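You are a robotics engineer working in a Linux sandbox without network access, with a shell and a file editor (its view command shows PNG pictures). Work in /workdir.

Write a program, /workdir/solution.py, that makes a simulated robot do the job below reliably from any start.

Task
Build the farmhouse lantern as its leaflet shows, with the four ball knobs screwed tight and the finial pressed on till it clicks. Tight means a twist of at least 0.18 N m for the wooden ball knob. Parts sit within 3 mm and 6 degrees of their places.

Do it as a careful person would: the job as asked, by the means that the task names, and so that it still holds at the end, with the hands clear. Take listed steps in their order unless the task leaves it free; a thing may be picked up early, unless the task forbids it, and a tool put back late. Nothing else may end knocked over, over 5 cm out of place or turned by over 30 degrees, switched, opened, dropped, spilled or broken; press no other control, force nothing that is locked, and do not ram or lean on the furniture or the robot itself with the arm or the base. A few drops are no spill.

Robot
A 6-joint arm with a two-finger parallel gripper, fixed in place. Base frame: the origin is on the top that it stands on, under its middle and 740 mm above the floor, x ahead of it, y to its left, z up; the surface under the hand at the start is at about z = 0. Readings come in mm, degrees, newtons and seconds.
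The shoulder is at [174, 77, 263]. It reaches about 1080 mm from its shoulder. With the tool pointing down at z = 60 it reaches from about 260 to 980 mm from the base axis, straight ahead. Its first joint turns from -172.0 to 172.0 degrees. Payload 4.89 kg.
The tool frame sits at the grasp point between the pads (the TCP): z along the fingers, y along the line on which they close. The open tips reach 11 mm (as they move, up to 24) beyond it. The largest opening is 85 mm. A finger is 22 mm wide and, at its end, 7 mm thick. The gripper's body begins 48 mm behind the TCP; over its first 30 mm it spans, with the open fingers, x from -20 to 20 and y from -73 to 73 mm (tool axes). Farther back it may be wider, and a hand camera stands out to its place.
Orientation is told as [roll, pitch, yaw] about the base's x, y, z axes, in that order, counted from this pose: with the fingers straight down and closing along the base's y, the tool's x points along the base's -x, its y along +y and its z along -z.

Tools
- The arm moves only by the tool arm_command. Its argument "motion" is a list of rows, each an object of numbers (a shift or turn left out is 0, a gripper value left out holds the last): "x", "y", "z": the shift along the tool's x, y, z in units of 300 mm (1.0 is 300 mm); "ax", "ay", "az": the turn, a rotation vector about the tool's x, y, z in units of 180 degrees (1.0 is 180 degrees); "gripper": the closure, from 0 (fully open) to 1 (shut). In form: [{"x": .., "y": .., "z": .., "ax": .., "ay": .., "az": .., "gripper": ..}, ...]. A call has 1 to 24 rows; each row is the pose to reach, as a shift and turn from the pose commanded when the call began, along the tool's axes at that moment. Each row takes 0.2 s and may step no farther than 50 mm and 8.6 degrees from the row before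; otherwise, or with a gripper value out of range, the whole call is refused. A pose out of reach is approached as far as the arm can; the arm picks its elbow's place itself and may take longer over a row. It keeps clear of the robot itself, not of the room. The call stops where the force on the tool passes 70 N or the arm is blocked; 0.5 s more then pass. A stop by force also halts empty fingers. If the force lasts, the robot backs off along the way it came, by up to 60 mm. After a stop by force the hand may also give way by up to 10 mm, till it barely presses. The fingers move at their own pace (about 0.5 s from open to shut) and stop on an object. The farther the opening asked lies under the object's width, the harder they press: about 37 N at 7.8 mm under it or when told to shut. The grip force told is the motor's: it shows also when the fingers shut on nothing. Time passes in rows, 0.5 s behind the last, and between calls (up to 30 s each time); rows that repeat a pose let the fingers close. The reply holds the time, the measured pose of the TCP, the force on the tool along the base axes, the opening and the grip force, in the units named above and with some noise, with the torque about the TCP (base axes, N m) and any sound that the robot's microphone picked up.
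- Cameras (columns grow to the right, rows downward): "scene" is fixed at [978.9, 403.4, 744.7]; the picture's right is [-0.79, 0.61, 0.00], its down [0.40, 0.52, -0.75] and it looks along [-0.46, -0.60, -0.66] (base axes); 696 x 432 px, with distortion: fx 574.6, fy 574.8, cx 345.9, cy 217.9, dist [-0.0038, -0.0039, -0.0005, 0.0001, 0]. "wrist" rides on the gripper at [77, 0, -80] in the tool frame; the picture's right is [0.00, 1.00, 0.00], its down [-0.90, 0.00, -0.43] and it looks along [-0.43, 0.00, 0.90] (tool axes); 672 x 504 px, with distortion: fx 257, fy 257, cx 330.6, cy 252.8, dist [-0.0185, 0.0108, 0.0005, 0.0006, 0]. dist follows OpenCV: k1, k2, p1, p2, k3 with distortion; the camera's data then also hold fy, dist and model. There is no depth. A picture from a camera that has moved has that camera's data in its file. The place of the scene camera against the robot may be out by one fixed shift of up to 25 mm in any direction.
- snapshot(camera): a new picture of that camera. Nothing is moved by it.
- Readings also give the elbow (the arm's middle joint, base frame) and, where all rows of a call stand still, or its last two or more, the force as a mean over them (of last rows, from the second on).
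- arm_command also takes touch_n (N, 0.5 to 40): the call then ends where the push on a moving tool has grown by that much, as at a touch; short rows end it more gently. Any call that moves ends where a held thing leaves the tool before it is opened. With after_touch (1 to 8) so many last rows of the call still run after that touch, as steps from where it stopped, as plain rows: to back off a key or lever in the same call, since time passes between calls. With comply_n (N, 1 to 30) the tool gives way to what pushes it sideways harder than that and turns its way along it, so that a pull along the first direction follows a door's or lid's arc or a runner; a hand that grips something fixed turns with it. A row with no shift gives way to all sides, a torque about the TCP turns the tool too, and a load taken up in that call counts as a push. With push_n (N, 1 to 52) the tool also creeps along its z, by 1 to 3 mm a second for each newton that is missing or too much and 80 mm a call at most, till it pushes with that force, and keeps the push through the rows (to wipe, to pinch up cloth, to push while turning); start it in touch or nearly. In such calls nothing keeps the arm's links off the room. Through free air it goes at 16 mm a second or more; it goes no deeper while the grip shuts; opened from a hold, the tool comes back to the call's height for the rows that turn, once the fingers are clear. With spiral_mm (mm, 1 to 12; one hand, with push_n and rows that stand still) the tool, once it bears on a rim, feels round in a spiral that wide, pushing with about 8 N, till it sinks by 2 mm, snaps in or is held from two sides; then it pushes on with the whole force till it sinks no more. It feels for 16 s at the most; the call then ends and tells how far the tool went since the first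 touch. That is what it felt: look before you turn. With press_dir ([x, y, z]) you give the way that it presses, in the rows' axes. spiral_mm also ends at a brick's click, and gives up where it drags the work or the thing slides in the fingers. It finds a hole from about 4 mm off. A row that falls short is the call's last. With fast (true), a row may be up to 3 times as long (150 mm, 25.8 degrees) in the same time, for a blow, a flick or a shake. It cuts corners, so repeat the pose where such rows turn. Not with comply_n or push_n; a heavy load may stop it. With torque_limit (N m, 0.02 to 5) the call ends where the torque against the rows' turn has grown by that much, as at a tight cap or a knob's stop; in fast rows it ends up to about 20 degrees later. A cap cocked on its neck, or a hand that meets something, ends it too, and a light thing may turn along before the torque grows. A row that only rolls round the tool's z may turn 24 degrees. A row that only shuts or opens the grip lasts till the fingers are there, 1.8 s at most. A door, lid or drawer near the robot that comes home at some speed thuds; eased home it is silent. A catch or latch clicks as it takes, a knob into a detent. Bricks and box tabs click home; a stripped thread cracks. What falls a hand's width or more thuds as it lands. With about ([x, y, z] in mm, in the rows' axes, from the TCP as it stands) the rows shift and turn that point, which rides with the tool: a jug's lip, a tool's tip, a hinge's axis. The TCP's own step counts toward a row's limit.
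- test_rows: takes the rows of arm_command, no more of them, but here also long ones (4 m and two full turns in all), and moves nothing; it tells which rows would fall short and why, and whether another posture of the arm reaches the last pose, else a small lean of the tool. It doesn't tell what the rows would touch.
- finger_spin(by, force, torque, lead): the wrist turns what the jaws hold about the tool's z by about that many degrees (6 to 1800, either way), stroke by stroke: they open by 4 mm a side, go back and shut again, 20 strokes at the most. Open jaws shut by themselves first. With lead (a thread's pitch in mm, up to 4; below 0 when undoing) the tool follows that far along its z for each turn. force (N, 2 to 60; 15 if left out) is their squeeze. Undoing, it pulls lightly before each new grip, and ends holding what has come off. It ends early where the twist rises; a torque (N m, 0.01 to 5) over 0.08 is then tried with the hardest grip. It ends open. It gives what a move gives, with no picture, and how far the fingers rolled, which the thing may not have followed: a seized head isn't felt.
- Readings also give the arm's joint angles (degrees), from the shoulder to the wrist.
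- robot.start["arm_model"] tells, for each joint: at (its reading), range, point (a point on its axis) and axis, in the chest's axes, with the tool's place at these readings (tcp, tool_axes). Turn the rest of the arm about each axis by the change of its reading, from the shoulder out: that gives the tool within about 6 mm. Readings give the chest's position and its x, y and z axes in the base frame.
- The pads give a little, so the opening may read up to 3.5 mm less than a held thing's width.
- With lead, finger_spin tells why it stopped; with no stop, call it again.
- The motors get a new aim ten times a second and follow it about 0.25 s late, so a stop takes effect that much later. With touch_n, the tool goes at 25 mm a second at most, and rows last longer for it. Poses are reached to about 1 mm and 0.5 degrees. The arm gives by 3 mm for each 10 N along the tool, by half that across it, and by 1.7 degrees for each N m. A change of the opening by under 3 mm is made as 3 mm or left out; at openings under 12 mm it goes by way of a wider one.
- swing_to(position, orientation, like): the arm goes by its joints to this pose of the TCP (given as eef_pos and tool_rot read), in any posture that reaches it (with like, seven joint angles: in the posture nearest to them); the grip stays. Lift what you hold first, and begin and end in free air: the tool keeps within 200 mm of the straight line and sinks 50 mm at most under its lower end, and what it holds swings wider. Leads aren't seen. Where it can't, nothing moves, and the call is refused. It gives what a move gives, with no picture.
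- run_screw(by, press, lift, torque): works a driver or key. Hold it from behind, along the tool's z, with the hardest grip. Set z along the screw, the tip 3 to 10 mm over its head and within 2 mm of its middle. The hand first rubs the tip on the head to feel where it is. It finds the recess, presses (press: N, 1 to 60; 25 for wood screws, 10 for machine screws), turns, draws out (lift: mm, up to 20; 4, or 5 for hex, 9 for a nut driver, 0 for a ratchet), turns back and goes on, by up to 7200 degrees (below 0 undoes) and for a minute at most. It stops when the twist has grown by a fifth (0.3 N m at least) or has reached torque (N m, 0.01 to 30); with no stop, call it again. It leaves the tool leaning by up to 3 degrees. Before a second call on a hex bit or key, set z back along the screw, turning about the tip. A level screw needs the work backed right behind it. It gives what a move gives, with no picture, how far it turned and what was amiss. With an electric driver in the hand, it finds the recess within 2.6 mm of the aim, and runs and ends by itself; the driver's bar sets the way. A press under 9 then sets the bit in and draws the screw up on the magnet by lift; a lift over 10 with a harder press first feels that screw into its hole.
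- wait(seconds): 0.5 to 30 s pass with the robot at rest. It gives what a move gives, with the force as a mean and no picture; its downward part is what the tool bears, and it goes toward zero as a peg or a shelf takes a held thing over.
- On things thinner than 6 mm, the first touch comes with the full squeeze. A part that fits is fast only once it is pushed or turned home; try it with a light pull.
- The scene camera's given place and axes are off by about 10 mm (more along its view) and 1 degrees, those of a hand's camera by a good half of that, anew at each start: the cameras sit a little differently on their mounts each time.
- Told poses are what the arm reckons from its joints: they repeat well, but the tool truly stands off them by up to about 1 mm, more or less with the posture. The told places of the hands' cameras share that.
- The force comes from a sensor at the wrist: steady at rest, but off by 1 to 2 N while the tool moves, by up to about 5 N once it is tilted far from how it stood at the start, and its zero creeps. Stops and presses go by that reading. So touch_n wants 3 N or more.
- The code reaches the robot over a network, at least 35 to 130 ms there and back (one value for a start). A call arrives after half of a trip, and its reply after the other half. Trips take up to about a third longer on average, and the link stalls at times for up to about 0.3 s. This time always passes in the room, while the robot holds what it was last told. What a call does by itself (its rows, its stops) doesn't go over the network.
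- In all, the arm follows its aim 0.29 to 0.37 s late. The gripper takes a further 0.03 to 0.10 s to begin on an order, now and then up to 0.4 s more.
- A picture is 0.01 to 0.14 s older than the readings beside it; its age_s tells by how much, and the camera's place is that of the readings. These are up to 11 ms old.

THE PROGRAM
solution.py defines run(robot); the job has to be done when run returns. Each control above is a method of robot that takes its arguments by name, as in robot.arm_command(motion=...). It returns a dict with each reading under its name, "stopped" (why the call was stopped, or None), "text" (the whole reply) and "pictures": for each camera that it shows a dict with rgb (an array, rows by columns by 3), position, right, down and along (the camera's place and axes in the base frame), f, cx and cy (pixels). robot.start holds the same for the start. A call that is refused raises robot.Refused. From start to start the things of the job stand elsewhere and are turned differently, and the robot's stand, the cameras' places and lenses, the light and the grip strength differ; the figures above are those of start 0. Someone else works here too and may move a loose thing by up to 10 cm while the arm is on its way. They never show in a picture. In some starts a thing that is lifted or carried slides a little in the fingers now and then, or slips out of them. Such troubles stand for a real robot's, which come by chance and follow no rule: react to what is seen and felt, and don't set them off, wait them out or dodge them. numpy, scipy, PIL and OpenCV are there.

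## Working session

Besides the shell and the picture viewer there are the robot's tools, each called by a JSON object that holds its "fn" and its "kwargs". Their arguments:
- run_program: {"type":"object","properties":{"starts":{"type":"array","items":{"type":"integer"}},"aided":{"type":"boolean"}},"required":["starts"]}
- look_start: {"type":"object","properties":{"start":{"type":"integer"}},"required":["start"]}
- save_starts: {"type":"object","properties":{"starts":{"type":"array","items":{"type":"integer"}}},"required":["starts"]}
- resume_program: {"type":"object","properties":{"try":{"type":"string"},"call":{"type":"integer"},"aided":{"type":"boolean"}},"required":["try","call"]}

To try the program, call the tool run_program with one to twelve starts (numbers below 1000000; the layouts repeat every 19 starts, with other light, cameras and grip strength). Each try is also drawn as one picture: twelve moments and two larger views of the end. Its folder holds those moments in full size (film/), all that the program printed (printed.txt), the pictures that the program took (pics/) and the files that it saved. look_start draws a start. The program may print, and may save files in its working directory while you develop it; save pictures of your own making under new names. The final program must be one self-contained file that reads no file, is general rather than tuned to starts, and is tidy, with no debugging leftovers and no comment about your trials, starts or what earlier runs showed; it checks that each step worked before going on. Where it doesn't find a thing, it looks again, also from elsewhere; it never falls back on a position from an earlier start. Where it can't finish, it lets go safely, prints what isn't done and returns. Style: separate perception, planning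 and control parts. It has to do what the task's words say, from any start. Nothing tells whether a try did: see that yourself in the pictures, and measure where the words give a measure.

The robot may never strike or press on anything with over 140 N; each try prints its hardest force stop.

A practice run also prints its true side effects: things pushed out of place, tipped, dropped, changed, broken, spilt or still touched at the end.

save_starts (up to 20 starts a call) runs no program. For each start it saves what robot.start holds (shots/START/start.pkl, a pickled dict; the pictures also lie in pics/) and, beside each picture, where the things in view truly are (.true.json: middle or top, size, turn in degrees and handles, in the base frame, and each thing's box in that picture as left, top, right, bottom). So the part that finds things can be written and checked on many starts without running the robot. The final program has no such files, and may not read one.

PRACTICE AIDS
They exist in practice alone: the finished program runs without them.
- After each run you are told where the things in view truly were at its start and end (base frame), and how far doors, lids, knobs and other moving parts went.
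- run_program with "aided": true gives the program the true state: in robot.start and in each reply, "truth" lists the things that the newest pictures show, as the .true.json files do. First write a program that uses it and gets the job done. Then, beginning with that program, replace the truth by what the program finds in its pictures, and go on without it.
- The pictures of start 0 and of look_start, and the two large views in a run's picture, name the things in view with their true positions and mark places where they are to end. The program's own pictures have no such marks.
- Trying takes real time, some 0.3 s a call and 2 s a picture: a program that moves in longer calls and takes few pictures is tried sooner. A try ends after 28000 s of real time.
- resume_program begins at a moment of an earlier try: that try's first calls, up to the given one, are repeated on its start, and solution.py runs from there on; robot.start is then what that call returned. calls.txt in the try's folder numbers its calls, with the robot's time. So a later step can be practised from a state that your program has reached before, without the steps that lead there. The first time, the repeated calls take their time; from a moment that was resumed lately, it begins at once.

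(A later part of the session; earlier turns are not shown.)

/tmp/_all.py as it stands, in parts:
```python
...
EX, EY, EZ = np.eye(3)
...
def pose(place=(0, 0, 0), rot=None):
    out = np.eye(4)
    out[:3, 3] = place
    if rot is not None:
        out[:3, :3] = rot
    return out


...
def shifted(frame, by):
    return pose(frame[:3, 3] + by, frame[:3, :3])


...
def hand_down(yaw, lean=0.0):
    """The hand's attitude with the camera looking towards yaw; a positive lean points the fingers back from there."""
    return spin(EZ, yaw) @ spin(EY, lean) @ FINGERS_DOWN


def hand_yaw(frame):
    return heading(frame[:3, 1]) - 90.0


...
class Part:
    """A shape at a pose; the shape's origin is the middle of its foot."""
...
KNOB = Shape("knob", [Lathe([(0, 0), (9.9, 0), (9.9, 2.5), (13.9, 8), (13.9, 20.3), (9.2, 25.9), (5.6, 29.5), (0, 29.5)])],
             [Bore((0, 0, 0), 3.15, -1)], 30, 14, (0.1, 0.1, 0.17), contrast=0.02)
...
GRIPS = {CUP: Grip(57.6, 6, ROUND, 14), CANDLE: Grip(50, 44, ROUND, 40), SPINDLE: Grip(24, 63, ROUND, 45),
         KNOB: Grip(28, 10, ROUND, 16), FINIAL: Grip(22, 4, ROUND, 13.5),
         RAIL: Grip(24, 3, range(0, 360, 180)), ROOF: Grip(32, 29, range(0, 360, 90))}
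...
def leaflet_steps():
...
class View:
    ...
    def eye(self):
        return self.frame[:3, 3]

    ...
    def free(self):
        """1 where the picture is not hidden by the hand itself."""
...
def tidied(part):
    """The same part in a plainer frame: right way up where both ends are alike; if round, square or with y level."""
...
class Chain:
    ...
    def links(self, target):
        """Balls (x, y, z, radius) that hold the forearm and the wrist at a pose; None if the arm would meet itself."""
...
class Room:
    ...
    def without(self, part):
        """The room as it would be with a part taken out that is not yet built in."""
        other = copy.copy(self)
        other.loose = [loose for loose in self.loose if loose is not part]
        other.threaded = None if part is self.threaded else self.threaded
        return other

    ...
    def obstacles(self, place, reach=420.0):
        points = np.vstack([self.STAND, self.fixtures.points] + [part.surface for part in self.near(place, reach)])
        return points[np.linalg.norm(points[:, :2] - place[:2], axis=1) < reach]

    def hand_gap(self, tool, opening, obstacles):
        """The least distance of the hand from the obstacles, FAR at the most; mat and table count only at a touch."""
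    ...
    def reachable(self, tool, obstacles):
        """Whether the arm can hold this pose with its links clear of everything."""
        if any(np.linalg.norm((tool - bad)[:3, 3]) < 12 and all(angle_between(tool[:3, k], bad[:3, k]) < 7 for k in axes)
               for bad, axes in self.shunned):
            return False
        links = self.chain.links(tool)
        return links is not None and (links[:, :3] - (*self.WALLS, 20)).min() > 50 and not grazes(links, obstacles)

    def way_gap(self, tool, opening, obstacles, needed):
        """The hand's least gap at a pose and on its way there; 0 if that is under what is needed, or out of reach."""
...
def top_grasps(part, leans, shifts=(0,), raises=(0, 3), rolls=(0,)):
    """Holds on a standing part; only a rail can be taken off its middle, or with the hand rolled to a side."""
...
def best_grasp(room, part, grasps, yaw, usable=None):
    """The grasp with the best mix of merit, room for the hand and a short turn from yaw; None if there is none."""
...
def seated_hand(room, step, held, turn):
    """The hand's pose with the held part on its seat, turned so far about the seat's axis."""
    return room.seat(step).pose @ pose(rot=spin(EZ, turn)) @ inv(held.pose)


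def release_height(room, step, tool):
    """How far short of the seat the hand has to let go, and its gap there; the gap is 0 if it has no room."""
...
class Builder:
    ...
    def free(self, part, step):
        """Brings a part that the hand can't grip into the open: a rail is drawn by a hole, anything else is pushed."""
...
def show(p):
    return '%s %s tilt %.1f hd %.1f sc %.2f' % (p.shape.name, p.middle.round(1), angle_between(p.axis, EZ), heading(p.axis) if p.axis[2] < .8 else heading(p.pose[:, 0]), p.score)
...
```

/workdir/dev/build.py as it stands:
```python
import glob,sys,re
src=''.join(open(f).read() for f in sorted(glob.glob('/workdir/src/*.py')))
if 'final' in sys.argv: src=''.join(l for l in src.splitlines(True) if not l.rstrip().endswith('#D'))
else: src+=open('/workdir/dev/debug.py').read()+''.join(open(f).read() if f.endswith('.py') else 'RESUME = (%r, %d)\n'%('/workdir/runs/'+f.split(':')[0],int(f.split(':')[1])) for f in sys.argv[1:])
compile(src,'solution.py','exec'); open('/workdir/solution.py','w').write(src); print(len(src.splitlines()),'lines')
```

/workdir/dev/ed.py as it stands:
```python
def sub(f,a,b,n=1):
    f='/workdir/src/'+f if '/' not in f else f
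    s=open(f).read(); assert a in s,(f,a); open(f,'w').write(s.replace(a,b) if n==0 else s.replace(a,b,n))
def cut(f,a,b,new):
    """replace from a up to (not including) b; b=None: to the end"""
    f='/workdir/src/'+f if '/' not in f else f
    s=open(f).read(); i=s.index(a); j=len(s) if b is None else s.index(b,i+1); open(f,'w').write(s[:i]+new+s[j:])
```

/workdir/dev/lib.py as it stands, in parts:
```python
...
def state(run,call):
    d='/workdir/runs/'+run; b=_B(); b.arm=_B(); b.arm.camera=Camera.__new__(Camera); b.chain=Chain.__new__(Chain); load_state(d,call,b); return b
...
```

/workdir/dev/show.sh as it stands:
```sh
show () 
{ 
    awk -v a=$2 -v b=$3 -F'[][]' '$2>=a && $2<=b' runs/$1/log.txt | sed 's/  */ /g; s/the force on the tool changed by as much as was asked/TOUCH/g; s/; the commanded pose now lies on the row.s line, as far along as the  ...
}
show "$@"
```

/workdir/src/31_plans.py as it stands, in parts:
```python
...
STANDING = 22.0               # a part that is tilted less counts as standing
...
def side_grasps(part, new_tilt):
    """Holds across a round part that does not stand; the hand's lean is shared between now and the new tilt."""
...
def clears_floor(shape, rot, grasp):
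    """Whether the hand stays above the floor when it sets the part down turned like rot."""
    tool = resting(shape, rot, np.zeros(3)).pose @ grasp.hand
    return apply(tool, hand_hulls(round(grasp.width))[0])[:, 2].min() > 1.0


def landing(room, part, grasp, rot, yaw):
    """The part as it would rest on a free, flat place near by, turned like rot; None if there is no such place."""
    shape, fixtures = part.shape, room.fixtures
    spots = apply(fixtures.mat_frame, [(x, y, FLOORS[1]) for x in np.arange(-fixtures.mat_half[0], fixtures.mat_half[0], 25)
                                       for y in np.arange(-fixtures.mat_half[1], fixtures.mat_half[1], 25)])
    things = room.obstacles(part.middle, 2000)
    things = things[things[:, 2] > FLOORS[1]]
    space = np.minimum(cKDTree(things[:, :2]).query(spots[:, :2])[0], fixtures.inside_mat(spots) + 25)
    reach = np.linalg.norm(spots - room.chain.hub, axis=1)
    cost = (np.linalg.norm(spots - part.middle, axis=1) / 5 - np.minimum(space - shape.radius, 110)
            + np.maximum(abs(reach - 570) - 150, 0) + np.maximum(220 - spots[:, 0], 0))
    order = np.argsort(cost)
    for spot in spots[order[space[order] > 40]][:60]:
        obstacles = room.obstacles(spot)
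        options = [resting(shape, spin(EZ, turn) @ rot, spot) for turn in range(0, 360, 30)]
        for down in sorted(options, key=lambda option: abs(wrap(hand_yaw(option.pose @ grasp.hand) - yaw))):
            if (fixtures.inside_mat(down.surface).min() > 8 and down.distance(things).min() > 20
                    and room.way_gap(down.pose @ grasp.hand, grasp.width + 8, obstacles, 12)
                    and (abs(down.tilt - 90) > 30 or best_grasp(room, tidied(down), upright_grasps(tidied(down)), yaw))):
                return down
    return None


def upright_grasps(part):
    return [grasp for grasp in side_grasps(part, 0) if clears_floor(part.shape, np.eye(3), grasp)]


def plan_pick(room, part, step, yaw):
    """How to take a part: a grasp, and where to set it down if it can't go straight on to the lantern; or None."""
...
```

```bash
cd /workdir && cat src/12_kit.py src/40_arm.py
```

```text
ROD_OFFSET, ROD_TOP, SLAB_TOP, STUD_TOP, BORE = 50.0, 178.0, 22.0, 29.0, 3.65
LEDGE = 158.0                 # where the thinner, threaded end of a rod begins
CUP_FLOOR, ROOF_PLATE, ROOF_SEAT = 12.5, 8.0, 48.0
ROD_PLACES = [(x * ROD_OFFSET, y * ROD_OFFSET) for x, y in ((1, 1), (-1, 1), (-1, -1), (1, -1))]

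BASE = Shape("base",
             [Block((149.7, 149.7), 4, SLAB_TOP, spacing=5),
              Lathe([(0, SLAB_TOP), (3.9, SLAB_TOP), (3.9, STUD_TOP - 1), (2.9, STUD_TOP), (0, STUD_TOP)])]
             + [Lathe([(0, SLAB_TOP), (2.8, SLAB_TOP), (2.8, ROD_TOP - 1), (2, ROD_TOP), (0, ROD_TOP)], at, 4)
                for at in ROD_PLACES], [], ROD_TOP, 107, (-0.5, -0.02, -0.05))
CUP = Shape("cup", [Lathe([(0, 0), (28.8, 0), (28.8, 21.5), (25.7, 21.5), (25.7, CUP_FLOOR), (0, CUP_FLOOR)])],
            [Bore((0, 0, CUP_FLOOR), 25.5, 1)], 22, 30, (0.1, -0.02, -0.03))
CANDLE = Shape("candle", [Lathe([(0, 0), (24.9, 0), (24.9, 69.6), (20.2, 69.6), (19, 66), (0, 66)], spacing=3),
                          Lathe([(0, 66), (1.5, 68), (3.3, 73), (0, 84)])], [], 84, 25, (0.25, 0.03, 0.09))
RAIL = Shape("rail", [Block((127.8, 23.8), 0, 13.9)],
             [Bore((x, 0, z), BORE, up) for x in (-ROD_OFFSET, ROD_OFFSET) for z, up in ((0, -1), (13.9, 1))],
             14, 66, (-0.4, 0.27, 0.27))
SPINDLE = Shape("spindle",
                [Lathe([(0, 0), (12, 0), (12, 12), (9.5, 15), (12, 20), (12, 60), (9.5, 65), (12, 68), (12, 80), (0, 80)])],
                [Bore((0, 0, 0), 3.45, -1), Bore((0, 0, 80), 3.45, 1)], 80, 12, (0.25, 0.0, 0.0))
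ROOF = Shape("roof",
             [Block((133.8, 133.8), 0, ROOF_PLATE), Block((70, 70), ROOF_PLATE, 26, (32, 32), spacing=9),
              Block((32, 32), 26, ROOF_SEAT), Lathe([(0, ROOF_SEAT), (2.8, ROOF_SEAT), (2.8, 55), (2, 56), (0, 56)])],
             [Bore((*at, ROOF_PLATE), BORE, 1) for at in ROD_PLACES], 56, 95, (-1.4, -0.02, -0.06))
KNOB = Shape("knob", [Lathe([(0, 0), (9.9, 0), (9.9, 2.5), (13.9, 8), (13.9, 20.3), (9.2, 25.9), (5.6, 29.5), (0, 29.5)])],
             [Bore((0, 0, 0), 3.15, -1)], 30, 14, (0.1, 0.1, 0.17), contrast=0.02)
FINIAL = Shape("finial", [Lathe([(0, 0), (11, 0), (11, 12), (7, 16), (10.5, 22.5), (9.7, 25.5), (0.5, 42.4), (0, 42.4)])],
               [Bore((0, 0, 0), 3.1, -1)], 42, 11, (0.25, 0.0, 0.0))
KIT = {BASE: 1, ROOF: 1, RAIL: 8, CANDLE: 1, CUP: 1, SPINDLE: 4, FINIAL: 1, KNOB: 4}

FLOORS = (0.0, 9.0)               # the table's top and the mat's
TABLE_TONE = (0.04, 0.10, 0.165)


@dataclass(eq=False)
class Rest:
    """A way in which a shape can lie on a level floor."""
    shape: Shape
    roll: float               # about the shape's x axis, from upright
    lift: float               # of its middle over the floor
    mark: float               # height of its plainest outline
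    width: float              # of its narrow side, seen from above
    yaws: tuple = (0,)

    def part(self, place, floor, yaw):
        rot = spin(EZ, yaw) @ spin(EX, self.roll)
        return Part(self.shape, pose(np.array([*place, floor + self.lift]) - rot[:, 2] * self.shape.height / 2, rot))


RESTS = [Rest(BASE, 0, 89, SLAB_TOP, 150, range(0, 90, 3)),
         Rest(ROOF, 0, 28, ROOF_PLATE, 134, range(0, 90, 3)),
         Rest(RAIL, 0, 7, 14, 24, range(0, 180, 4)),
         Rest(RAIL, 90, 12, 24, 14, range(0, 180, 4)),
         Rest(CANDLE, 0, 42, 70, 50),
         Rest(CANDLE, 90, 25, 25, 50, range(0, 360, 12)),
         Rest(CUP, 0, 11, 21, 58),
         Rest(SPINDLE, 0, 40, 80, 24),
         Rest(SPINDLE, 90, 12, 12, 24, range(0, 180, 9)),
         Rest(FINIAL, 90, 11, 11, 22, range(0, 360, 15)),
         Rest(FINIAL, 0, 21, 12, 22),
         Rest(KNOB, 0, 15, 14, 28),
         Rest(KNOB, 90, 14, 14, 28, range(0, 360, 30))]


@dataclass
class Grip:
    """How a part is taken."""
    width: float
    tips: float               # height of the finger tips over its foot, when it stands
    turns: range              # the hand's possible turns about its axis
    waist: float = None       # where along its axis it is taken, when it lies


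ROUND = range(0, 360, 15)
GRIPS = {CUP: Grip(57.6, 6, ROUND, 14), CANDLE: Grip(50, 44, ROUND, 40), SPINDLE: Grip(24, 63, ROUND, 45),
         KNOB: Grip(28, 10, ROUND, 16), FINIAL: Grip(22, 4, ROUND, 13.5),
         RAIL: Grip(24, 3, range(0, 360, 180)), ROOF: Grip(32, 29, range(0, 360, 90))}


@dataclass
class Step:
    """One part of the lantern, with its seat in the base's frame."""
    shape: Shape
    seat: np.ndarray
    entry: float              # height of its foot where it meets what guides it
    view_from: tuple          # where it is held, from there and in the hand's axes, to look at both

    @property
    def rise(self):
        return self.entry - self.seat[2, 3]

    @property
    def pin(self):
        """For a part that goes on the roof: the pin that takes it, in the base's frame."""
        profile = [(0, 0), (2.8, 0), (2.8, self.rise - 1), (2, self.rise), (0, self.rise)]
        return Part(Shape("pin", [Lathe(profile, spacing=1.0)], [], self.rise, 3, BASE.tone), self.seat)


def leaflet_steps():
    def rails(height, turn):
        return [Step(RAIL, pose(rot=spin(EZ, turn)) @ pose((0, side * ROD_OFFSET, height)), ROD_TOP, (0, 28, -22))
                for side in (1, -1)]

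    spindles = SLAB_TOP + 2 * RAIL.height
    upper = spindles + SPINDLE.height
    roof = upper + 2 * RAIL.height
    return [Step(CUP, pose((0, 0, SLAB_TOP)), STUD_TOP, (0, 0, -75)),
            Step(CANDLE, pose((0, 0, SLAB_TOP + CUP_FLOOR)), SLAB_TOP + CUP.height, (0, 0, -55)),
            *rails(SLAB_TOP, 0), *rails(SLAB_TOP + RAIL.height, 90),
            *(Step(SPINDLE, pose((*place, spindles)), ROD_TOP, (0, 0, -45)) for place in ROD_PLACES),
            *rails(upper, 90), *rails(upper + RAIL.height, 0),
            Step(ROOF, pose((0, 0, roof)), ROD_TOP, (-40, 0, -22)),
            *(Step(KNOB, pose((*place, roof + ROOF_PLATE)), ROD_TOP, (0, 0, -32)) for place in ROD_PLACES),
            Step(FINIAL, pose((0, 0, roof + ROOF_SEAT)), roof + ROOF.height, (0, 0, -28))]


# ======================================================================================================================
# Control
# ======================================================================================================================

class Arm:
    """Moves the hand, and keeps track of the pose that the robot was last told."""
    ROWS, ROW_TURN = 22, 7.6

    def __init__(self, robot):
        self.robot = robot
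        self.clicked = False      # whether a click was heard
        self.hindered = False     # whether a link met something in the last move, or its reach ran out
        self.note(robot.start)
        self.aim = self.tool
        self.camera = Camera(robot.start["pictures"]["wrist"], self.tool)

    def note(self, reply):
        self.reply, self.opening = reply, reply["opening"]
        self.clicked |= bool(re.search("heard:.*(click|snap)", reply["text"]))
        self.tool = pose(reply["eef_pos"], Rotation.from_euler("xyz", reply["tool_rot"], degrees=True).as_matrix() @ FINGERS_DOWN)

    @property
    def yaw(self):
        return hand_yaw(self.tool)

    def rows(self, poses):
        rows, turn = [], np.zeros(3)
        for step in inv(self.aim) @ np.array(poses):
            short = turn_of(step)
            turn = min((short, short - 360 * unit(short)), key=lambda option: np.linalg.norm(option - turn))
            rows.append(dict(zip(("x", "y", "z", "ax", "ay", "az"), np.r_[step[:3, 3] / 300, turn / 180].tolist())))
        return rows

    def call(self, control, **arguments):
        try:
            return getattr(self.robot, control)(**arguments)
        except self.robot.Refused as refusal:
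            raise Trouble(f"the robot refused a call: {refusal}") from refusal

    def can_follow(self, keys):
        """Whether the robot finds the way through the key poses within its reach."""
        keys = keys[::-(len(keys) // 20 + 1)][::-1]
        text = self.call("test_rows", motion=self.rows(keys))["text"]
        if "fall short" in text: trace("test", text, keys[-1][:3, 3])  #D
        return "fall short" not in text

    def send(self, poses, opening=None, **options):
        """Sends one call; gives the reason if the hand did not get to the last pose."""
        rows = self.rows(poses)
        if opening is not None:
            rows[0]["gripper"] = float(np.clip((FULL_OPENING - opening) / 86, 0, 1)) if opening else 1.0
        way = np.linalg.norm((poses[-1] - self.aim)[:3, 3])
        self.note(self.call("arm_command", motion=rows, **options))
        self.aim = poses[-1]
        error = np.r_[(self.tool - self.aim)[:3, 3], turn_of(self.tool @ inv(self.aim))]
        text = self.reply["text"]
        self.hindered = "leant on" in text or (abs(error).max() > 3 and "out of reach" in text)
        stopped = self.reply["stopped"] or ("it was hindered" if self.hindered else None)
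        trace("rows", len(rows), opening, options, self.tool[:3, 3], "err", error, "F", self.reply["force"], "op", self.opening, stopped, extras(self.reply))  #D
        loaded = np.linalg.norm(self.reply["force"]) > 6
        if stopped or (abs(error).max() > 3 and not loaded):
            self.aim = self.tool
        elif way > 1.5 and not loaded:
            self.aim = nudged(self.aim, error * np.repeat((0.25 if way < 100 else 0.6, 0.5), 3))
        return stopped

    def through(self, *keys, pace=45.0, opening=None, **options):
        """Goes in straight lines through the key poses, so many mm a row; gives the reason if it was stopped."""
        poses = [self.aim]
        for key in keys:
            step = np.r_[(key - poses[-1])[:3, 3], turn_of(key @ inv(poses[-1]))]
            count = int(np.ceil(max(np.linalg.norm(step[:3]) / pace, np.linalg.norm(step[3:]) / self.ROW_TURN) - 1e-3))
            poses += [nudged(poses[-1], step * share) for share in np.linspace(0, 1, count + 1)[1:]]
        poses = poses[1:] + [keys[-1]] * (1 if options else 2)
        for first in range(0, len(poses), self.ROWS):
            stopped = self.send(poses[first:first + self.ROWS], opening if first == 0 else None, **options)
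            if stopped:
                return stopped
        return None

    def set_opening(self, opening):
        """Opens or shuts the fingers; 0 shuts them hard."""
        self.send([self.aim] * 2, opening)

    def look(self):
        picture = self.call("snapshot", camera="wrist")["pictures"]["wrist"]
        return View(self.camera, picture, self.tool[:3, 3], self.opening)

    def screw(self, degrees, torque, pitch):
        """Turns what is between the fingers, and leaves them open; gives the twist at which it stopped, or 0."""
        self.note(self.call("finger_spin", by=degrees, force=15, torque=torque, lead=pitch))
        self.aim = self.tool
        trace("spin", degrees, torque, self.tool[:3, 3], self.yaw, "F", self.reply["force"], "M", self.reply["moment"], "op", self.opening, self.reply["stopped"], extras(self.reply))  #D
        reason = self.reply["stopped"] or ""
        told = re.search(r"at about ([\d.]+) N m", reason)
        return torque if "torque asked for" in reason else float(told[1]) if told else 0.0
```

```bash
cd /workdir && bash dev/show.sh 028_start86 520 640 190 | grep -v "rows" | head -50; export OMP_NUM_THREADS=1 OPENBLAS_NUM_THREADS=1; cat > /tmp/a.py <<'E'
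exec(open('/workdir/dev/lib.py').read())
b=state('028_start86',575); room=b.room
print([show(p) for p in room.loose]); print(len(room.shunned), show(room.base))
step=leaflet_steps()[18]
part=[p for p in room.loose if p.shape is KNOB][0]
r=room.without(part)
g=top_grasps(part,(0,))
print(best_grasp(r,part,g,0) is not None)
held=Part(KNOB,inv(g[0].hand))
obs=r.obstacles(r.base.middle)
for turn in GRIPS[KNOB].turns:
    tool=seated_hand(r,step,held,turn)
    print(turn, round(hand_yaw(tool)), release_height(r,step,tool), [r.reachable(shifted(tool,up*r.base.axis),obs) for up in (0,52)])
E
python /tmp/a.py
```

```text
knob [609.4 -72.2 14.7] tilt 0.0 hd 0.0 sc 0.48
[520] placed 0.85 [-0.79 1.04 -0.15] 1.01
[520] ===== 17 knob [-50. -50. 166.] clock 1021.5
[529] examine knob [706.7 -37.9 13.4] tilt 0.0 hd -0.0 sc 0.62 -> knob [706.2 -38.4 14.1] tilt 89.4 hd 54.3 sc 0.46 3
[529] plan knob [706.2 -38.4 14.1] tilt 89.4 hd 54.3 sc 0.46 merit 19 lean 45 knob [ 603. -221. 24.] tilt 0.0 hd 90.0 sc 0.00
[533] pregrasp knob [706.2 -38.4 14.1] tilt 89.4 hd 54.3 sc 0.46 -> knob [707.6 -38.6 14. ] tilt 89.5 hd 53.5 sc 0.34
[537] gripped 0.21 28.0 [0.88 0.24 0.99]
[542] down [ 0.3 0.23 -1.05]
[553] examine knob [609.4 -72.2 14.7] tilt 0.0 hd 0.0 sc 0.48 -> knob [610. -71.7 14.9] tilt 0.0 hd 0.0 sc 0.61 3
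[553] plan knob [610. -71.7 14.9] tilt 0.0 hd 0.0 sc 0.61 merit 14 lean 0 None
[556] pregrasp knob [610. -71.7 14.9] tilt 0.0 hd 0.0 sc 0.61 -> knob [609.7 -71.3 14.9] tilt 0.1 hd -0.0 sc 0.52
[560] gripped 0.59 27.5 [-0.5 0.25 0.27]
[565] pin 0.79 [-0.12 -0.98 0. ]
[565] sight held 0.68 [ 0.58 0.1 31.26] [ 0.69 0.1 -2.44] [0.05 0.03 0. ] base 0.67 [-1.38 1.02 0.11] [-0.1 0.05 -0.21]
[567] left 6.7 rise 12.0 short 0 [-0.03 0.19 6.7 ]
[568] spin 1440 0.26 [ 379.2 -303.1 209.9] -209.7 F [-1.4, 0.3, 0.4] M [-0.05, -0.19, 0.02] op 41.5 None ['fingers rolled: 1170.0', 'strokes: 7']
[570] spin 1440 0.26 [ 378.9 -303.6 206.8] -208.9 F [0.1, 1.0, 0.0] M [-0.14, 0.01, 0.01] op 41.5 None ['fingers rolled: 900.0', 'strokes: 6']
[572] spin 1440 0.26 [ 379. -303.7 206.4] -108.3 F [-0.7, 0.8, -0.1] M [-0.11, -0.1, 0.0] op 42.0 the twist at the wrist rose to the torque asked for ['fingers rolled: 117.0', 'strokes: 3']
[575] placed 0.82 [-0.1 -0.29 -0.7 ] 0.17
[575] ===== 18 knob [ 50. -50. 166.] clock 1241.7
[584] examine knob [ 603. -221. 24.] tilt 0.0 hd 0.0 sc 1.00 -> knob [ 603.3 -221.8 22.5] tilt 90.8 hd -88.2 sc 0.71 3
[584] plan knob [ 603.3 -221.8 22.5] tilt 90.8 hd -88.2 sc 0.71 merit 20 lean 45 knob [ 603. -221. 24.] tilt 0.0 hd -120.0 sc 0.00
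[587] pregrasp knob [ 603.3 -221.8 22.5] tilt 90.8 hd -88.2 sc 0.71 -> knob [ 603.5 -221.6 22.3] tilt 90.9 hd -87.6 sc 0.77
[591] gripped 0.57 28.0 [-0.08 0.22 0.32]
[595] down [ 0.3 -0.28 -0.22]
[606] examine knob [ 603. -221. 24.] tilt 0.0 hd -0.0 sc 1.00 -> knob [ 603.4 -221.3 23.6] tilt 0.0 hd 0.0 sc 0.68 3
[606] plan knob [ 603.4 -221.3 23.6] tilt 0.0 hd 0.0 sc 0.68 merit 10 lean 12 knob [ 603. -221. 24.] tilt 0.0 hd 0.0 sc 0.00
[609] pregrasp knob [ 603.4 -221.3 23.6] tilt 0.0 hd 0.0 sc 0.68 -> knob [ 603.4 -221.1 23.5] tilt 0.1 hd 0.0 sc 0.59
[613] gripped 0.72 27.5 [-0.9 0.24 0.44]
[617] down [ 0.22 -0.57 -0.61]
[628] examine knob [ 603. -221. 24.] tilt 0.0 hd 0.0 sc 1.00 -> knob [ 603.2 -221.6 23.6] tilt 0.0 hd -0.0 sc 0.64 3
[628] plan knob [ 603.2 -221.6 23.6] tilt 0.0 hd -0.0 sc 0.64 merit 10 lean 12 knob [ 603. -221. 24.] tilt 0.0 hd 0.0 sc 0.00
[631] pregrasp knob [ 603.2 -221.6 23.6] tilt 0.0 hd -0.0 sc 0.64 -> knob [ 603.1 -221.3 23.5] tilt 0.1 hd -0.0 sc 0.60
[635] gripped 0.67 27.5 [-1.17 0.24 0.47]
[639] down [-0.31 -0.23 -0.57]
['finial [ 738.3 -261.2   20.3] tilt 87.9 hd -16.8 sc 0.80', 'knob [ 603. -221.   24.] tilt 0.0 hd 0.0 sc 1.00']
0 base [ 428.4 -253.6   97.2] tilt 0.4 hd -0.1 sc 0.69
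False
0 0 (0, np.float64(7.7222222222222285)) [True, True]
15 15 (0, np.float64(4.824557939446343)) [True, True]
30 30 (0, np.float64(4.966566601609436)) [True, True]
45 45 (0, np.float64(5.886022367832304)) [True, True]
60 60 (0, np.float64(4.966566601609493)) [True, True]
75 75 (0, np.float64(4.824557939446343)) [True, True]
90 90 (0, np.float64(7.7222222222222285)) [True, True]
105 -255 (0, np.float64(9.456745577145057)) [True, True]
120 -240 (0, np.float64(10.824557939446343)) [False, False]
135 -225 (0, np.float64(10.824557939446343)) [False, False]
150 -210 (0, np.float64(10.824557939446343)) [True, True]
165 -195 (0, np.float64(9.456745577144943)) [True, True]
180 -180 (0, np.float64(7.7222222222222285)) [True, True]
195 -165 (0, np.float64(4.824557939446343)) [True, True]
210 -150 (0, np.float64(4.966566601609493)) [True, True]
225 -135 (0, np.float64(5.886022367832304)) [True, True]
240 -120 (0, np.float64(4.966566601609493)) [True, True]
255 -105 (0, np.float64(4.824557939446343)) [True, True]
270 -90 (0, np.float64(7.7222222222222285)) [True, True]
285 -75 (0, np.float64(9.456745577145057)) [True, True]
300 -60 (0, np.float64(10.824557939446343)) [True, True]
315 -45 (0, np.float64(10.824557939446343)) [True, True]
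330 -30 (0, np.float64(10.824557939446343)) [True, True]
345 -15 (0, np.float64(9.456745577145057)) [True, True]
```

```bash
cd /workdir && export OMP_NUM_THREADS=1 OPENBLAS_NUM_THREADS=1; cat > /tmp/a.py <<'E'
exec(open('/workdir/dev/lib.py').read())
b=state('028_start86',575); room=b.room
step=leaflet_steps()[18]
part=[p for p in room.loose if p.shape is KNOB][0]
r=room.without(part)
obs=r.obstacles(part.middle)
for g in top_grasps(part,(0,))[::16]:
    tool=g.tool(part)
    L=r.chain.links(tool)
    d=cKDTree(obs).query(L[:,:3])[0]-L[:,3]
    print(round(hand_yaw(tool)), r.hand_gap(tool,g.width,obs), r.way_gap(tool,g.opening,obs,2.5), r.reachable(tool,obs), d.min(), d.argmin(), L[d.argmin()])
E
python /tmp/a.py
```

```text
0 7.162062344284379 0.0 False -4.243567045420093 14 [ 462.78 -277.24  258.92   53.  ]
60 25.0 0.0 False -4.267016711426201 14 [ 462.75 -277.18  258.91   53.  ]
-240 25.0 0.0 False -4.29912225667352 14 [ 462.67 -277.17  258.91   53.  ]
-180 25.0 0.0 False -4.307779592561275 14 [ 462.63 -277.21  258.91   53.  ]
-120 25.0 0.0 False -4.2843594759608905 14 [ 462.66 -277.27  258.91   53.  ]
-60 25.0 0.0 False -4.252252449112973 14 [ 462.74 -277.28  258.92   53.  ]
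```

```bash
cd /workdir && cat > /tmp/e.py <<'E'
exec(open('/workdir/dev/ed.py').read())
sub('31_plans.py','''    """The part as it would rest on a free, flat place near by, turned like rot; None if there is no such place."""''','''    """The part as it would rest, turned like rot, on another flat place where the hand has room; or None."""''')
sub('31_plans.py','''    order = np.argsort(cost)
    for spot in spots[order[space[order] > 40]][:60]:
        obstacles = room.obstacles(spot)
''','''    order, free = np.argsort(cost), (space > 40) & (np.linalg.norm((spots - part.middle)[:, :2], axis=1) > 35)
    for spot in spots[order[free[order]]][:90]:
        obstacles = room.obstacles(spot)
        if not any(room.reachable(pose(spot + 15 * EZ, hand_down(turn)), obstacles) for turn in (0, -90)):
            continue
''')
sub('31_plans.py','''                    and room.way_gap(down.pose @ grasp.hand, grasp.width + 8, obstacles, 12)
                    and (abs(down.tilt - 90) > 30 or best_grasp(room, tidied(down), upright_grasps(tidied(down)), yaw))):
                return down
    return None


def upright_grasps(part):
    return [grasp for grasp in side_grasps(part, 0) if clears_floor(part.shape, np.eye(3), grasp)]
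''','''                    and room.way_gap(down.pose @ grasp.hand, grasp.width + 8, obstacles, 12) and handy(room, down, yaw)):
                return down
    return None


def handy(room, part, yaw):
    """Whether a part that was set down can be taken again: from above if it stands, to be stood up if it lies."""
    if part.tilt < STANDING:
        return best_grasp(room, part, top_grasps(part, (0,)), yaw) is not None
    if abs(part.tilt - 90) < 30:
        grasps = [grasp for grasp in side_grasps(tidied(part), 0) if clears_floor(part.shape, np.eye(3), grasp)]
        return best_grasp(room, tidied(part), grasps, yaw) is not None
    return True
''')
E
python /tmp/e.py; export OMP_NUM_THREADS=1 OPENBLAS_NUM_THREADS=1; cat > /tmp/a.py <<'E'
exec(open('/workdir/dev/lib.py').read())
b=state('028_start86',575); room=b.room
step=leaflet_steps()[18]
part=[p for p in room.loose if p.shape is KNOB][0]
t=time.time()
g,d=plan_pick(room,part,step,0); print(show(d),time.time()-t)
r=room.without(part); r.loose.append(d)
print(plan_pick(r,d,step,0)[1])
E
python /tmp/a.py; cat dev/all.sh; cat dev/t8.py
```

```text
knob [ 628. -371.   24.] tilt 0.0 hd 0.0 sc 0.00 3.3788411617279053
None
#!/bin/bash
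export OMP_NUM_THREADS=1 OPENBLAS_NUM_THREADS=1
python $1 0 1 2 3 4 5 6 7 8 9 > /tmp/a.txt 2>&1 & python $1 10 11 12 13 14 15 16 17 18 > /tmp/b.txt 2>&1; wait; cat /tmp/a.txt /tmp/b.txt
exec(open('/workdir/dev/lib.py').read())
for i in map(int,sys.argv[1:]):
    room=make_room(i)
    out=[];t=time.time();yaw=0
    for step in leaflet_steps():
        m='';hand=None
        for k in range(4):
            p=easiest(room,step,yaw)
            if not p: m+='NONE';break
            n=len(list(itertools.islice(look_poses(room,p.middle,yaw,125,[],[q for q in room.near(p.middle,150) if q is not p]),2)))
            if n<2: m+='LOOK%d'%n
            plan=plan_pick(room,p,step,yaw); room.loose.remove(p)
            if not plan and p.shape is RAIL:
                t0=time.time(); tow=plan_tow(room,p,step,yaw)
                if tow: m+='TOW(%s %s %s %.0fs)'%(tow[0][:3,3],tow[1],show(tow[2]),time.time()-t0); room.loose.append(tow[2]); continue
            if not plan: m+='NOPLAN(%s)'%show(p);break
            g,d=plan
            if not d: m+='%.0f'%g.merit; hand=g.hand; break
            m+='>%d(%.0f,l%d)'%(d.tilt,g.merit,angle_between((p.pose@g.hand)[:3,2],-EZ))
            if p.shape is RAIL: d=resting(RAIL,spin(EZ,heading(d.pose[:,0])),d.middle*(1,1,0)+9*EZ)
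            d.score=.8;room.loose.append(tidied(d))
        if hand is not None:
            hp=Part(step.shape,inv(hand)); tool=seated_hand(room,step,hp,seating(room,step,hp,yaw)); short=release_height(room,step,tool)[0]; m+='/%d'%short if short else ''; yaw=hand_yaw(tool)
        out.append(step.shape.name[:2]+m); room.built.append(step)
    print(i,'%.0fs'%(time.time()-t),*out,flush=True)
```

```bash
cd /workdir && cp -r src src_bak9 && python dev/build.py 028_start86:575 && timeout 570 bash dev/all.sh dev/t8.py | cut -c1-330
```

```text
2205 lines
0 40s cu14 ca14 ra14/84 ra14/84 ra14/69 ra14/69 sp14 sp14 sp14 sp14 ra10 ra3 ra14 ra>0(2,l12)14 ro14 kn14 kn14 kn14 kn>0(10,l11)14 fi>90(21,l0)>0(18,l40)14
1 26s cu14 ca14 ra14/84 ra14/84 ra14/69 ra14/69 sp14 sp14 sp14 sp14 ra14 ra14 ra1 ra10 ro10 kn14 kn14 kn14 kn14 fi>0(18,l40)14
2 34s cu14 ca14 ra14/84 ra14/84 ra14/69 ra14/69 sp14 sp14 sp14 sp14 ra14 ra14 ra10 ra>0(-1,l0)14 ro>0(6,l23)14 kn14 kn14 kn14 kn14 fi>90(21,l0)>0(16,l35)14
3 26s cu14 ca14 ra14/84 ra14/84 ra14/69 ra14/69 sp14 sp14 sp14 sp14 ra14 ra10 ra7 ra>0(-10,l24)14 ro10 kn14 kn14 kn14 kn14 fi>90(18,l0)>0(18,l40)14
4 27s cu14 ca14 ra14/84 ra14/84 ra14/69 ra14/69 sp14 sp14 sp14 sp14 ra14 ra14 ra10 ra0 ro14 kn14 kn14 kn14 kn14 fi>0(17,l34)14
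5 32s cu14 ca14 ra14/84 ra14/84 ra14/69 ra14/69 sp14 sp14 sp14 sp14 ra14 ra14 ra10 ra>0(6,l29)14 ro>0(-2,l42)14 kn14 kn14 kn14 kn14 fi>0(17,l38)14
6 17s cu14 ca14 ra14/84 ra14/84 ra14/69 ra14/69 sp14 sp14 sp14 sp14 ra14 ra14 ra14 ra14 ro14 kn14 kn14 kn14 kn14 fi>90(14,l0)>0(17,l40)14
7 36s cu14 ca14 ra14/84 ra14/84 ra14/69 ra14/69 sp14 sp14 sp14 sp14 ra14 ra8 ra10 ra4 ro>0(6,l23)14 kn14 kn14 kn14 kn>0(10,l11)14 fi>0(17,l38)14
8 34s cu14 ca14 ra14/84 ra14/84 ra14/69 ra14/69 sp14 sp14 sp14 sp14 ra14 ra14 ra-3 ra>0(6,l23)14 ro>0(6,l23)14 kn14 kn14 kn14 kn14 fi>0(18,l44)14
9 30s cu14 ca14 ra14/84 ra14/84 ra14/69 ra14/69 sp14 sp14 sp14 sp14 ra12 ra14 ra10 ra10 ro>0(2,l29)14 kn14 kn14 kn14 kn14 fi>90(21,l0)>0(17,l40)14
10 25s cu13 ca14 ra14/84 ra14/84 ra14/69 ra14/69 sp14 sp14 sp14 sp14 ra14 ra13 ra10 ra10 ro>0(6,l23)14 kn14 kn14 kn14 kn14 fi>90(21,l0)>0(16,l35)14
11 58s cu14 ca14 ra14/84 ra14/84 ra14/69 ra14/69 sp14 sp14 sp14 sp>90(16,l20)>0(19,l40)14 ra14 ra14 ra>0(6,l20)14 raTOW([179.41 -69.3   42.44] [86.6 50.   0. ] rail [232.1 -59.4   7. ] tilt 0.0 hd 54.6 sc 0.00 10s)>0(-2,l48)14 ro>0(6,l23)14 kn14 kn14 kn14 kn>90(20,l0)>0(19,l35)14 fi>90(20,l0)>0(17,l40)14
12 22s cu14 ca14 ra14/84 ra14/84 ra14/69 ra14/69 sp14 sp14 sp14 sp14 ra14 ra13 ra10 ra7 ro>0(6,l23)14 kn14 kn14 kn>0(19,l45)14 kn>0(18,l45)14 fi>0(16,l40)14
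13 31s cu14 ca14 ra14/84 ra14/84 ra14/69 ra14/69 sp14 sp14 sp14 sp14 ra14 ra14 ra10 ra7 ro10 kn14 kn14 kn14 kn>0(10,l11)14 fi>90(21,l0)>0(18,l45)14
14 55s cu14 ca14 ra14/84 ra14/84 ra14/69 ra14/69 sp14 sp14 sp14 sp>0(10,l11)14 ra14 ra14 ra-1 ra>0(3,l23)14 ro>0(-2,l47)14 kn14 kn14 kn14 kn14 fi>90(20,l0)>0(15,l54)14
15 28s cu14 ca14 ra14/84 ra12/84 ra14/69 ra14/69 sp14 sp14 sp14 sp>0(10,l11)14 ra14 ra12 ra>0(1,l16)14 ra>45(14,l0)14 ro10 kn14 kn14 kn14 knNONE fi>0(17,l35)14
16 25s cu14 ca14 ra14/84 ra14/84 ra14/69 ra14/69 sp14 sp14 sp14 sp14 ra14 ra13 ra6 ra>46(7,l14)14 ro10 kn14 kn14 kn14 kn>89(14,l0)>0(18,l34)14 fi>90(21,l0)>0(16,l35)14
17 25s cu14 ca14 ra14/84 ra14/84 ra14/69 ra14/69 sp14 sp14 sp14 sp14 ra14 ra14 ra14 ra14 ro10 kn14 kn14 kn14 kn>0(10,l11)14 fi>90(20,l0)>0(17,l40)14
18 28s cu14 ca14 ra14/84 ra14/84 ra14/69 ra14/69 sp14 sp14 sp14 sp14 ra14 ra14 ra10 ra>0(1,l18)14 ro10 kn14 kn14 kn14 kn14 fi>90(20,l0)>0(18,l45)14
```

{"fn": "resume_program", "kwargs": {"try": "028_start86", "call": 575}}

```text
start 86: the program ran to its end; ended at 1573 s after 124 calls; force stops 0; side effects: none; picture: runs/029_start86/film.png
truly, at the start (base frame, mm): slate lantern base middle [430.0, -255.0, 98.0], turned -180.0 degrees; candle cup middle [458.0, -382.0, 20.0], turned 12.0 degrees; flameless candle middle [385.0, -410.0, 51.0], turned -180.0 degrees; lantern rail middle [320.0, -105.0, 13.0], turned 136.0 degrees; lantern rail middle [595.0, -161.0, 16.0], turned 4.0 degrees; lantern rail middle [245.0, -227.0, 16.0], turned -179.0 degrees; lantern rail middle [615.0, -227.0, 16.0], turned 177.0 degrees; white spindle middle [277.0, -451.0, 49.0], turned -9.0 degrees; white spindle middle [546.0, -390.0, 49.0], turned -151.0 degrees;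 white spindle middle [199.0, -428.0, 49.0], turned 155.0 degrees; white spindle middle [600.0, -460.0, 49.0], turned 14.0 degrees; lantern rail middle [245.0, -284.0, 16.0], turned -180.0 degrees; lantern rail middle [615.0, -284.0, 16.0], turned 176.0 degrees; lantern rail middle [245.0, -341.0, 16.0], turned 179.0 degrees; lantern rail middle [650.0, -376.0, 16.0], turned -146.0 degrees; lantern roof middle [52.0, -356.0, 37.0], turned -50.0 degrees
truly, at the end (base frame, mm): slate lantern base middle [429.0, -254.0, 98.0], turned 180.0 degrees; candle cup middle [429.0, -255.0, 42.0], turned 27.0 degrees; flameless candle middle [429.0, -255.0, 85.0], turned -165.0 degrees; lantern rail middle [430.0, -304.0, 160.0], turned 180.0 degrees; lantern rail middle [479.0, -254.0, 52.0], turned 90.0 degrees; lantern rail middle [430.0, -204.0, 160.0], turned 180.0 degrees; lantern rail middle [380.0, -255.0, 52.0], turned 90.0 degrees; white spindle middle [480.0, -205.0, 99.0], turned -10.0 degrees; white spindle middle [379.0, -204.0, 99.0], turned -151.0 degrees; white spindle middle [479.0, -305.0, 99.0], turned 14.0 degrees; lantern rail middle [429.0, -304.0, 38.0], turned -179.0 degrees; lantern rail middle [429.0, -204.0, 38.0], turned -180.0 degrees; lantern rail middle [379.0, -254.0, 146.0], turned 90.0 degrees; lantern rail middle [479.0, -255.0, 146.0], turned -90.0 degrees; lantern roof middle [429.0, -254.0, 195.0], turned -90.0 degrees; wooden ball knob middle [379.0, -304.0, 190.0], turned 175.0 degrees
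The lantern is built.
```

```bash
cd /workdir && cat dev/build.py && python dev/build.py final && python -c "import solution" && grep -n "trace\|sketch\|show(\|checkpoint\|resume\|#D\|pickle\|open(" solution.py; sed -n 1,125p solution.py
```

```text
import glob,sys,re
src=''.join(open(f).read() for f in sorted(glob.glob('/workdir/src/*.py')))
if 'final' in sys.argv: src=''.join(l for l in src.splitlines(True) if not l.rstrip().endswith('#D'))
else: src+=open('/workdir/dev/debug.py').read()+''.join(open(f).read() if f.endswith('.py') else 'RESUME = (%r, %d)\n'%('/workdir/runs/'+f.split(':')[0],int(f.split(':')[1])) for f in sys.argv[1:])
compile(src,'solution.py','exec'); open('/workdir/solution.py','w').write(src); print(len(src.splitlines()),'lines')
2120 lines
"""Builds the farmhouse lantern as its leaflet shows.

The file has five parts: geometry, the kit's shapes, perception, planning and control; the job itself comes last.
Lengths are in mm, angles in degrees, forces in newtons.
"""
import contextlib
import copy
import functools
import itertools
import re
from dataclasses import dataclass, replace

import cv2
import numpy as np
from numpy.linalg import inv
from scipy import ndimage
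from scipy.optimize import least_squares
from scipy.spatial import ConvexHull, cKDTree
from scipy.spatial.transform import Rotation


class Trouble(Exception):
    """A step did not go as planned."""


class Slipped(Trouble):
    """The held part has left the fingers."""


class Blocked(Trouble):
    """The arm did not get to its goal."""


class OutOfReach(Trouble):
    """The robot can't take a planned pose; it has not moved."""


# ======================================================================================================================
# Geometry: poses are 4 x 4 matrices
# ======================================================================================================================

EX, EY, EZ = np.eye(3)
FINGERS_DOWN = np.diag([-1.0, 1.0, -1.0])


def unit(v):
    v = np.asarray(v, float)
    return v / np.maximum(np.linalg.norm(v, axis=-1, keepdims=True), 1e-9)


def spin(axis, degrees=1.0):
    return cv2.Rodrigues(np.radians(np.asarray(axis, float) * degrees))[0]


def turn_of(rot):
    return Rotation.from_matrix(rot[:3, :3]).as_rotvec(degrees=True)


def pose(place=(0, 0, 0), rot=None):
    out = np.eye(4)
    out[:3, 3] = place
    if rot is not None:
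        out[:3, :3] = rot
    return out


def about(pivot, rot):
    return pose(pivot - rot @ pivot, rot)


def apply(frame, points):
    return np.asarray(points, float) @ frame[:3, :3].T + frame[:3, 3]


def shifted(frame, by):
    return pose(frame[:3, 3] + by, frame[:3, :3])


def nudged(frame, step):
    """The frame shifted by step[:3] and turned about its origin by step[3:]."""
    return pose(frame[:3, 3] + step[:3], spin(step[3:]) @ frame[:3, :3])


def angle_between(a, b):
    return float(np.degrees(np.arccos(np.clip(unit(a) @ unit(b), -1, 1))))


def align(a, b):
    """The least rotation that takes direction a to direction b."""
    axis = np.cross(a, b)
    if np.linalg.norm(axis) < 1e-9:
        axis = np.cross(a, EX if abs(unit(a)[0]) < 0.9 else EY)
    return spin(unit(axis), angle_between(a, b))


def heading(v):
    return float(np.degrees(np.arctan2(v[1], v[0])))


def level(degrees):
    return spin(EZ, degrees)[:, 0]


def wrap(degrees):
    return (degrees + 180.0) % 360.0 - 180.0


def hand_down(yaw, lean=0.0):
    """The hand's attitude with the camera looking towards yaw; a positive lean points the fingers back from there."""
    return spin(EZ, yaw) @ spin(EY, lean) @ FINGERS_DOWN


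def hand_yaw(frame):
    return heading(frame[:3, 1]) - 90.0


def box_corners(low, high):
    return np.array(list(itertools.product(*zip(low, high))), float)


# ======================================================================================================================
# Shapes of the hand and of the kit
# ======================================================================================================================

CAMERA_PLACE = (77.0, 0.0, -80.0)
```

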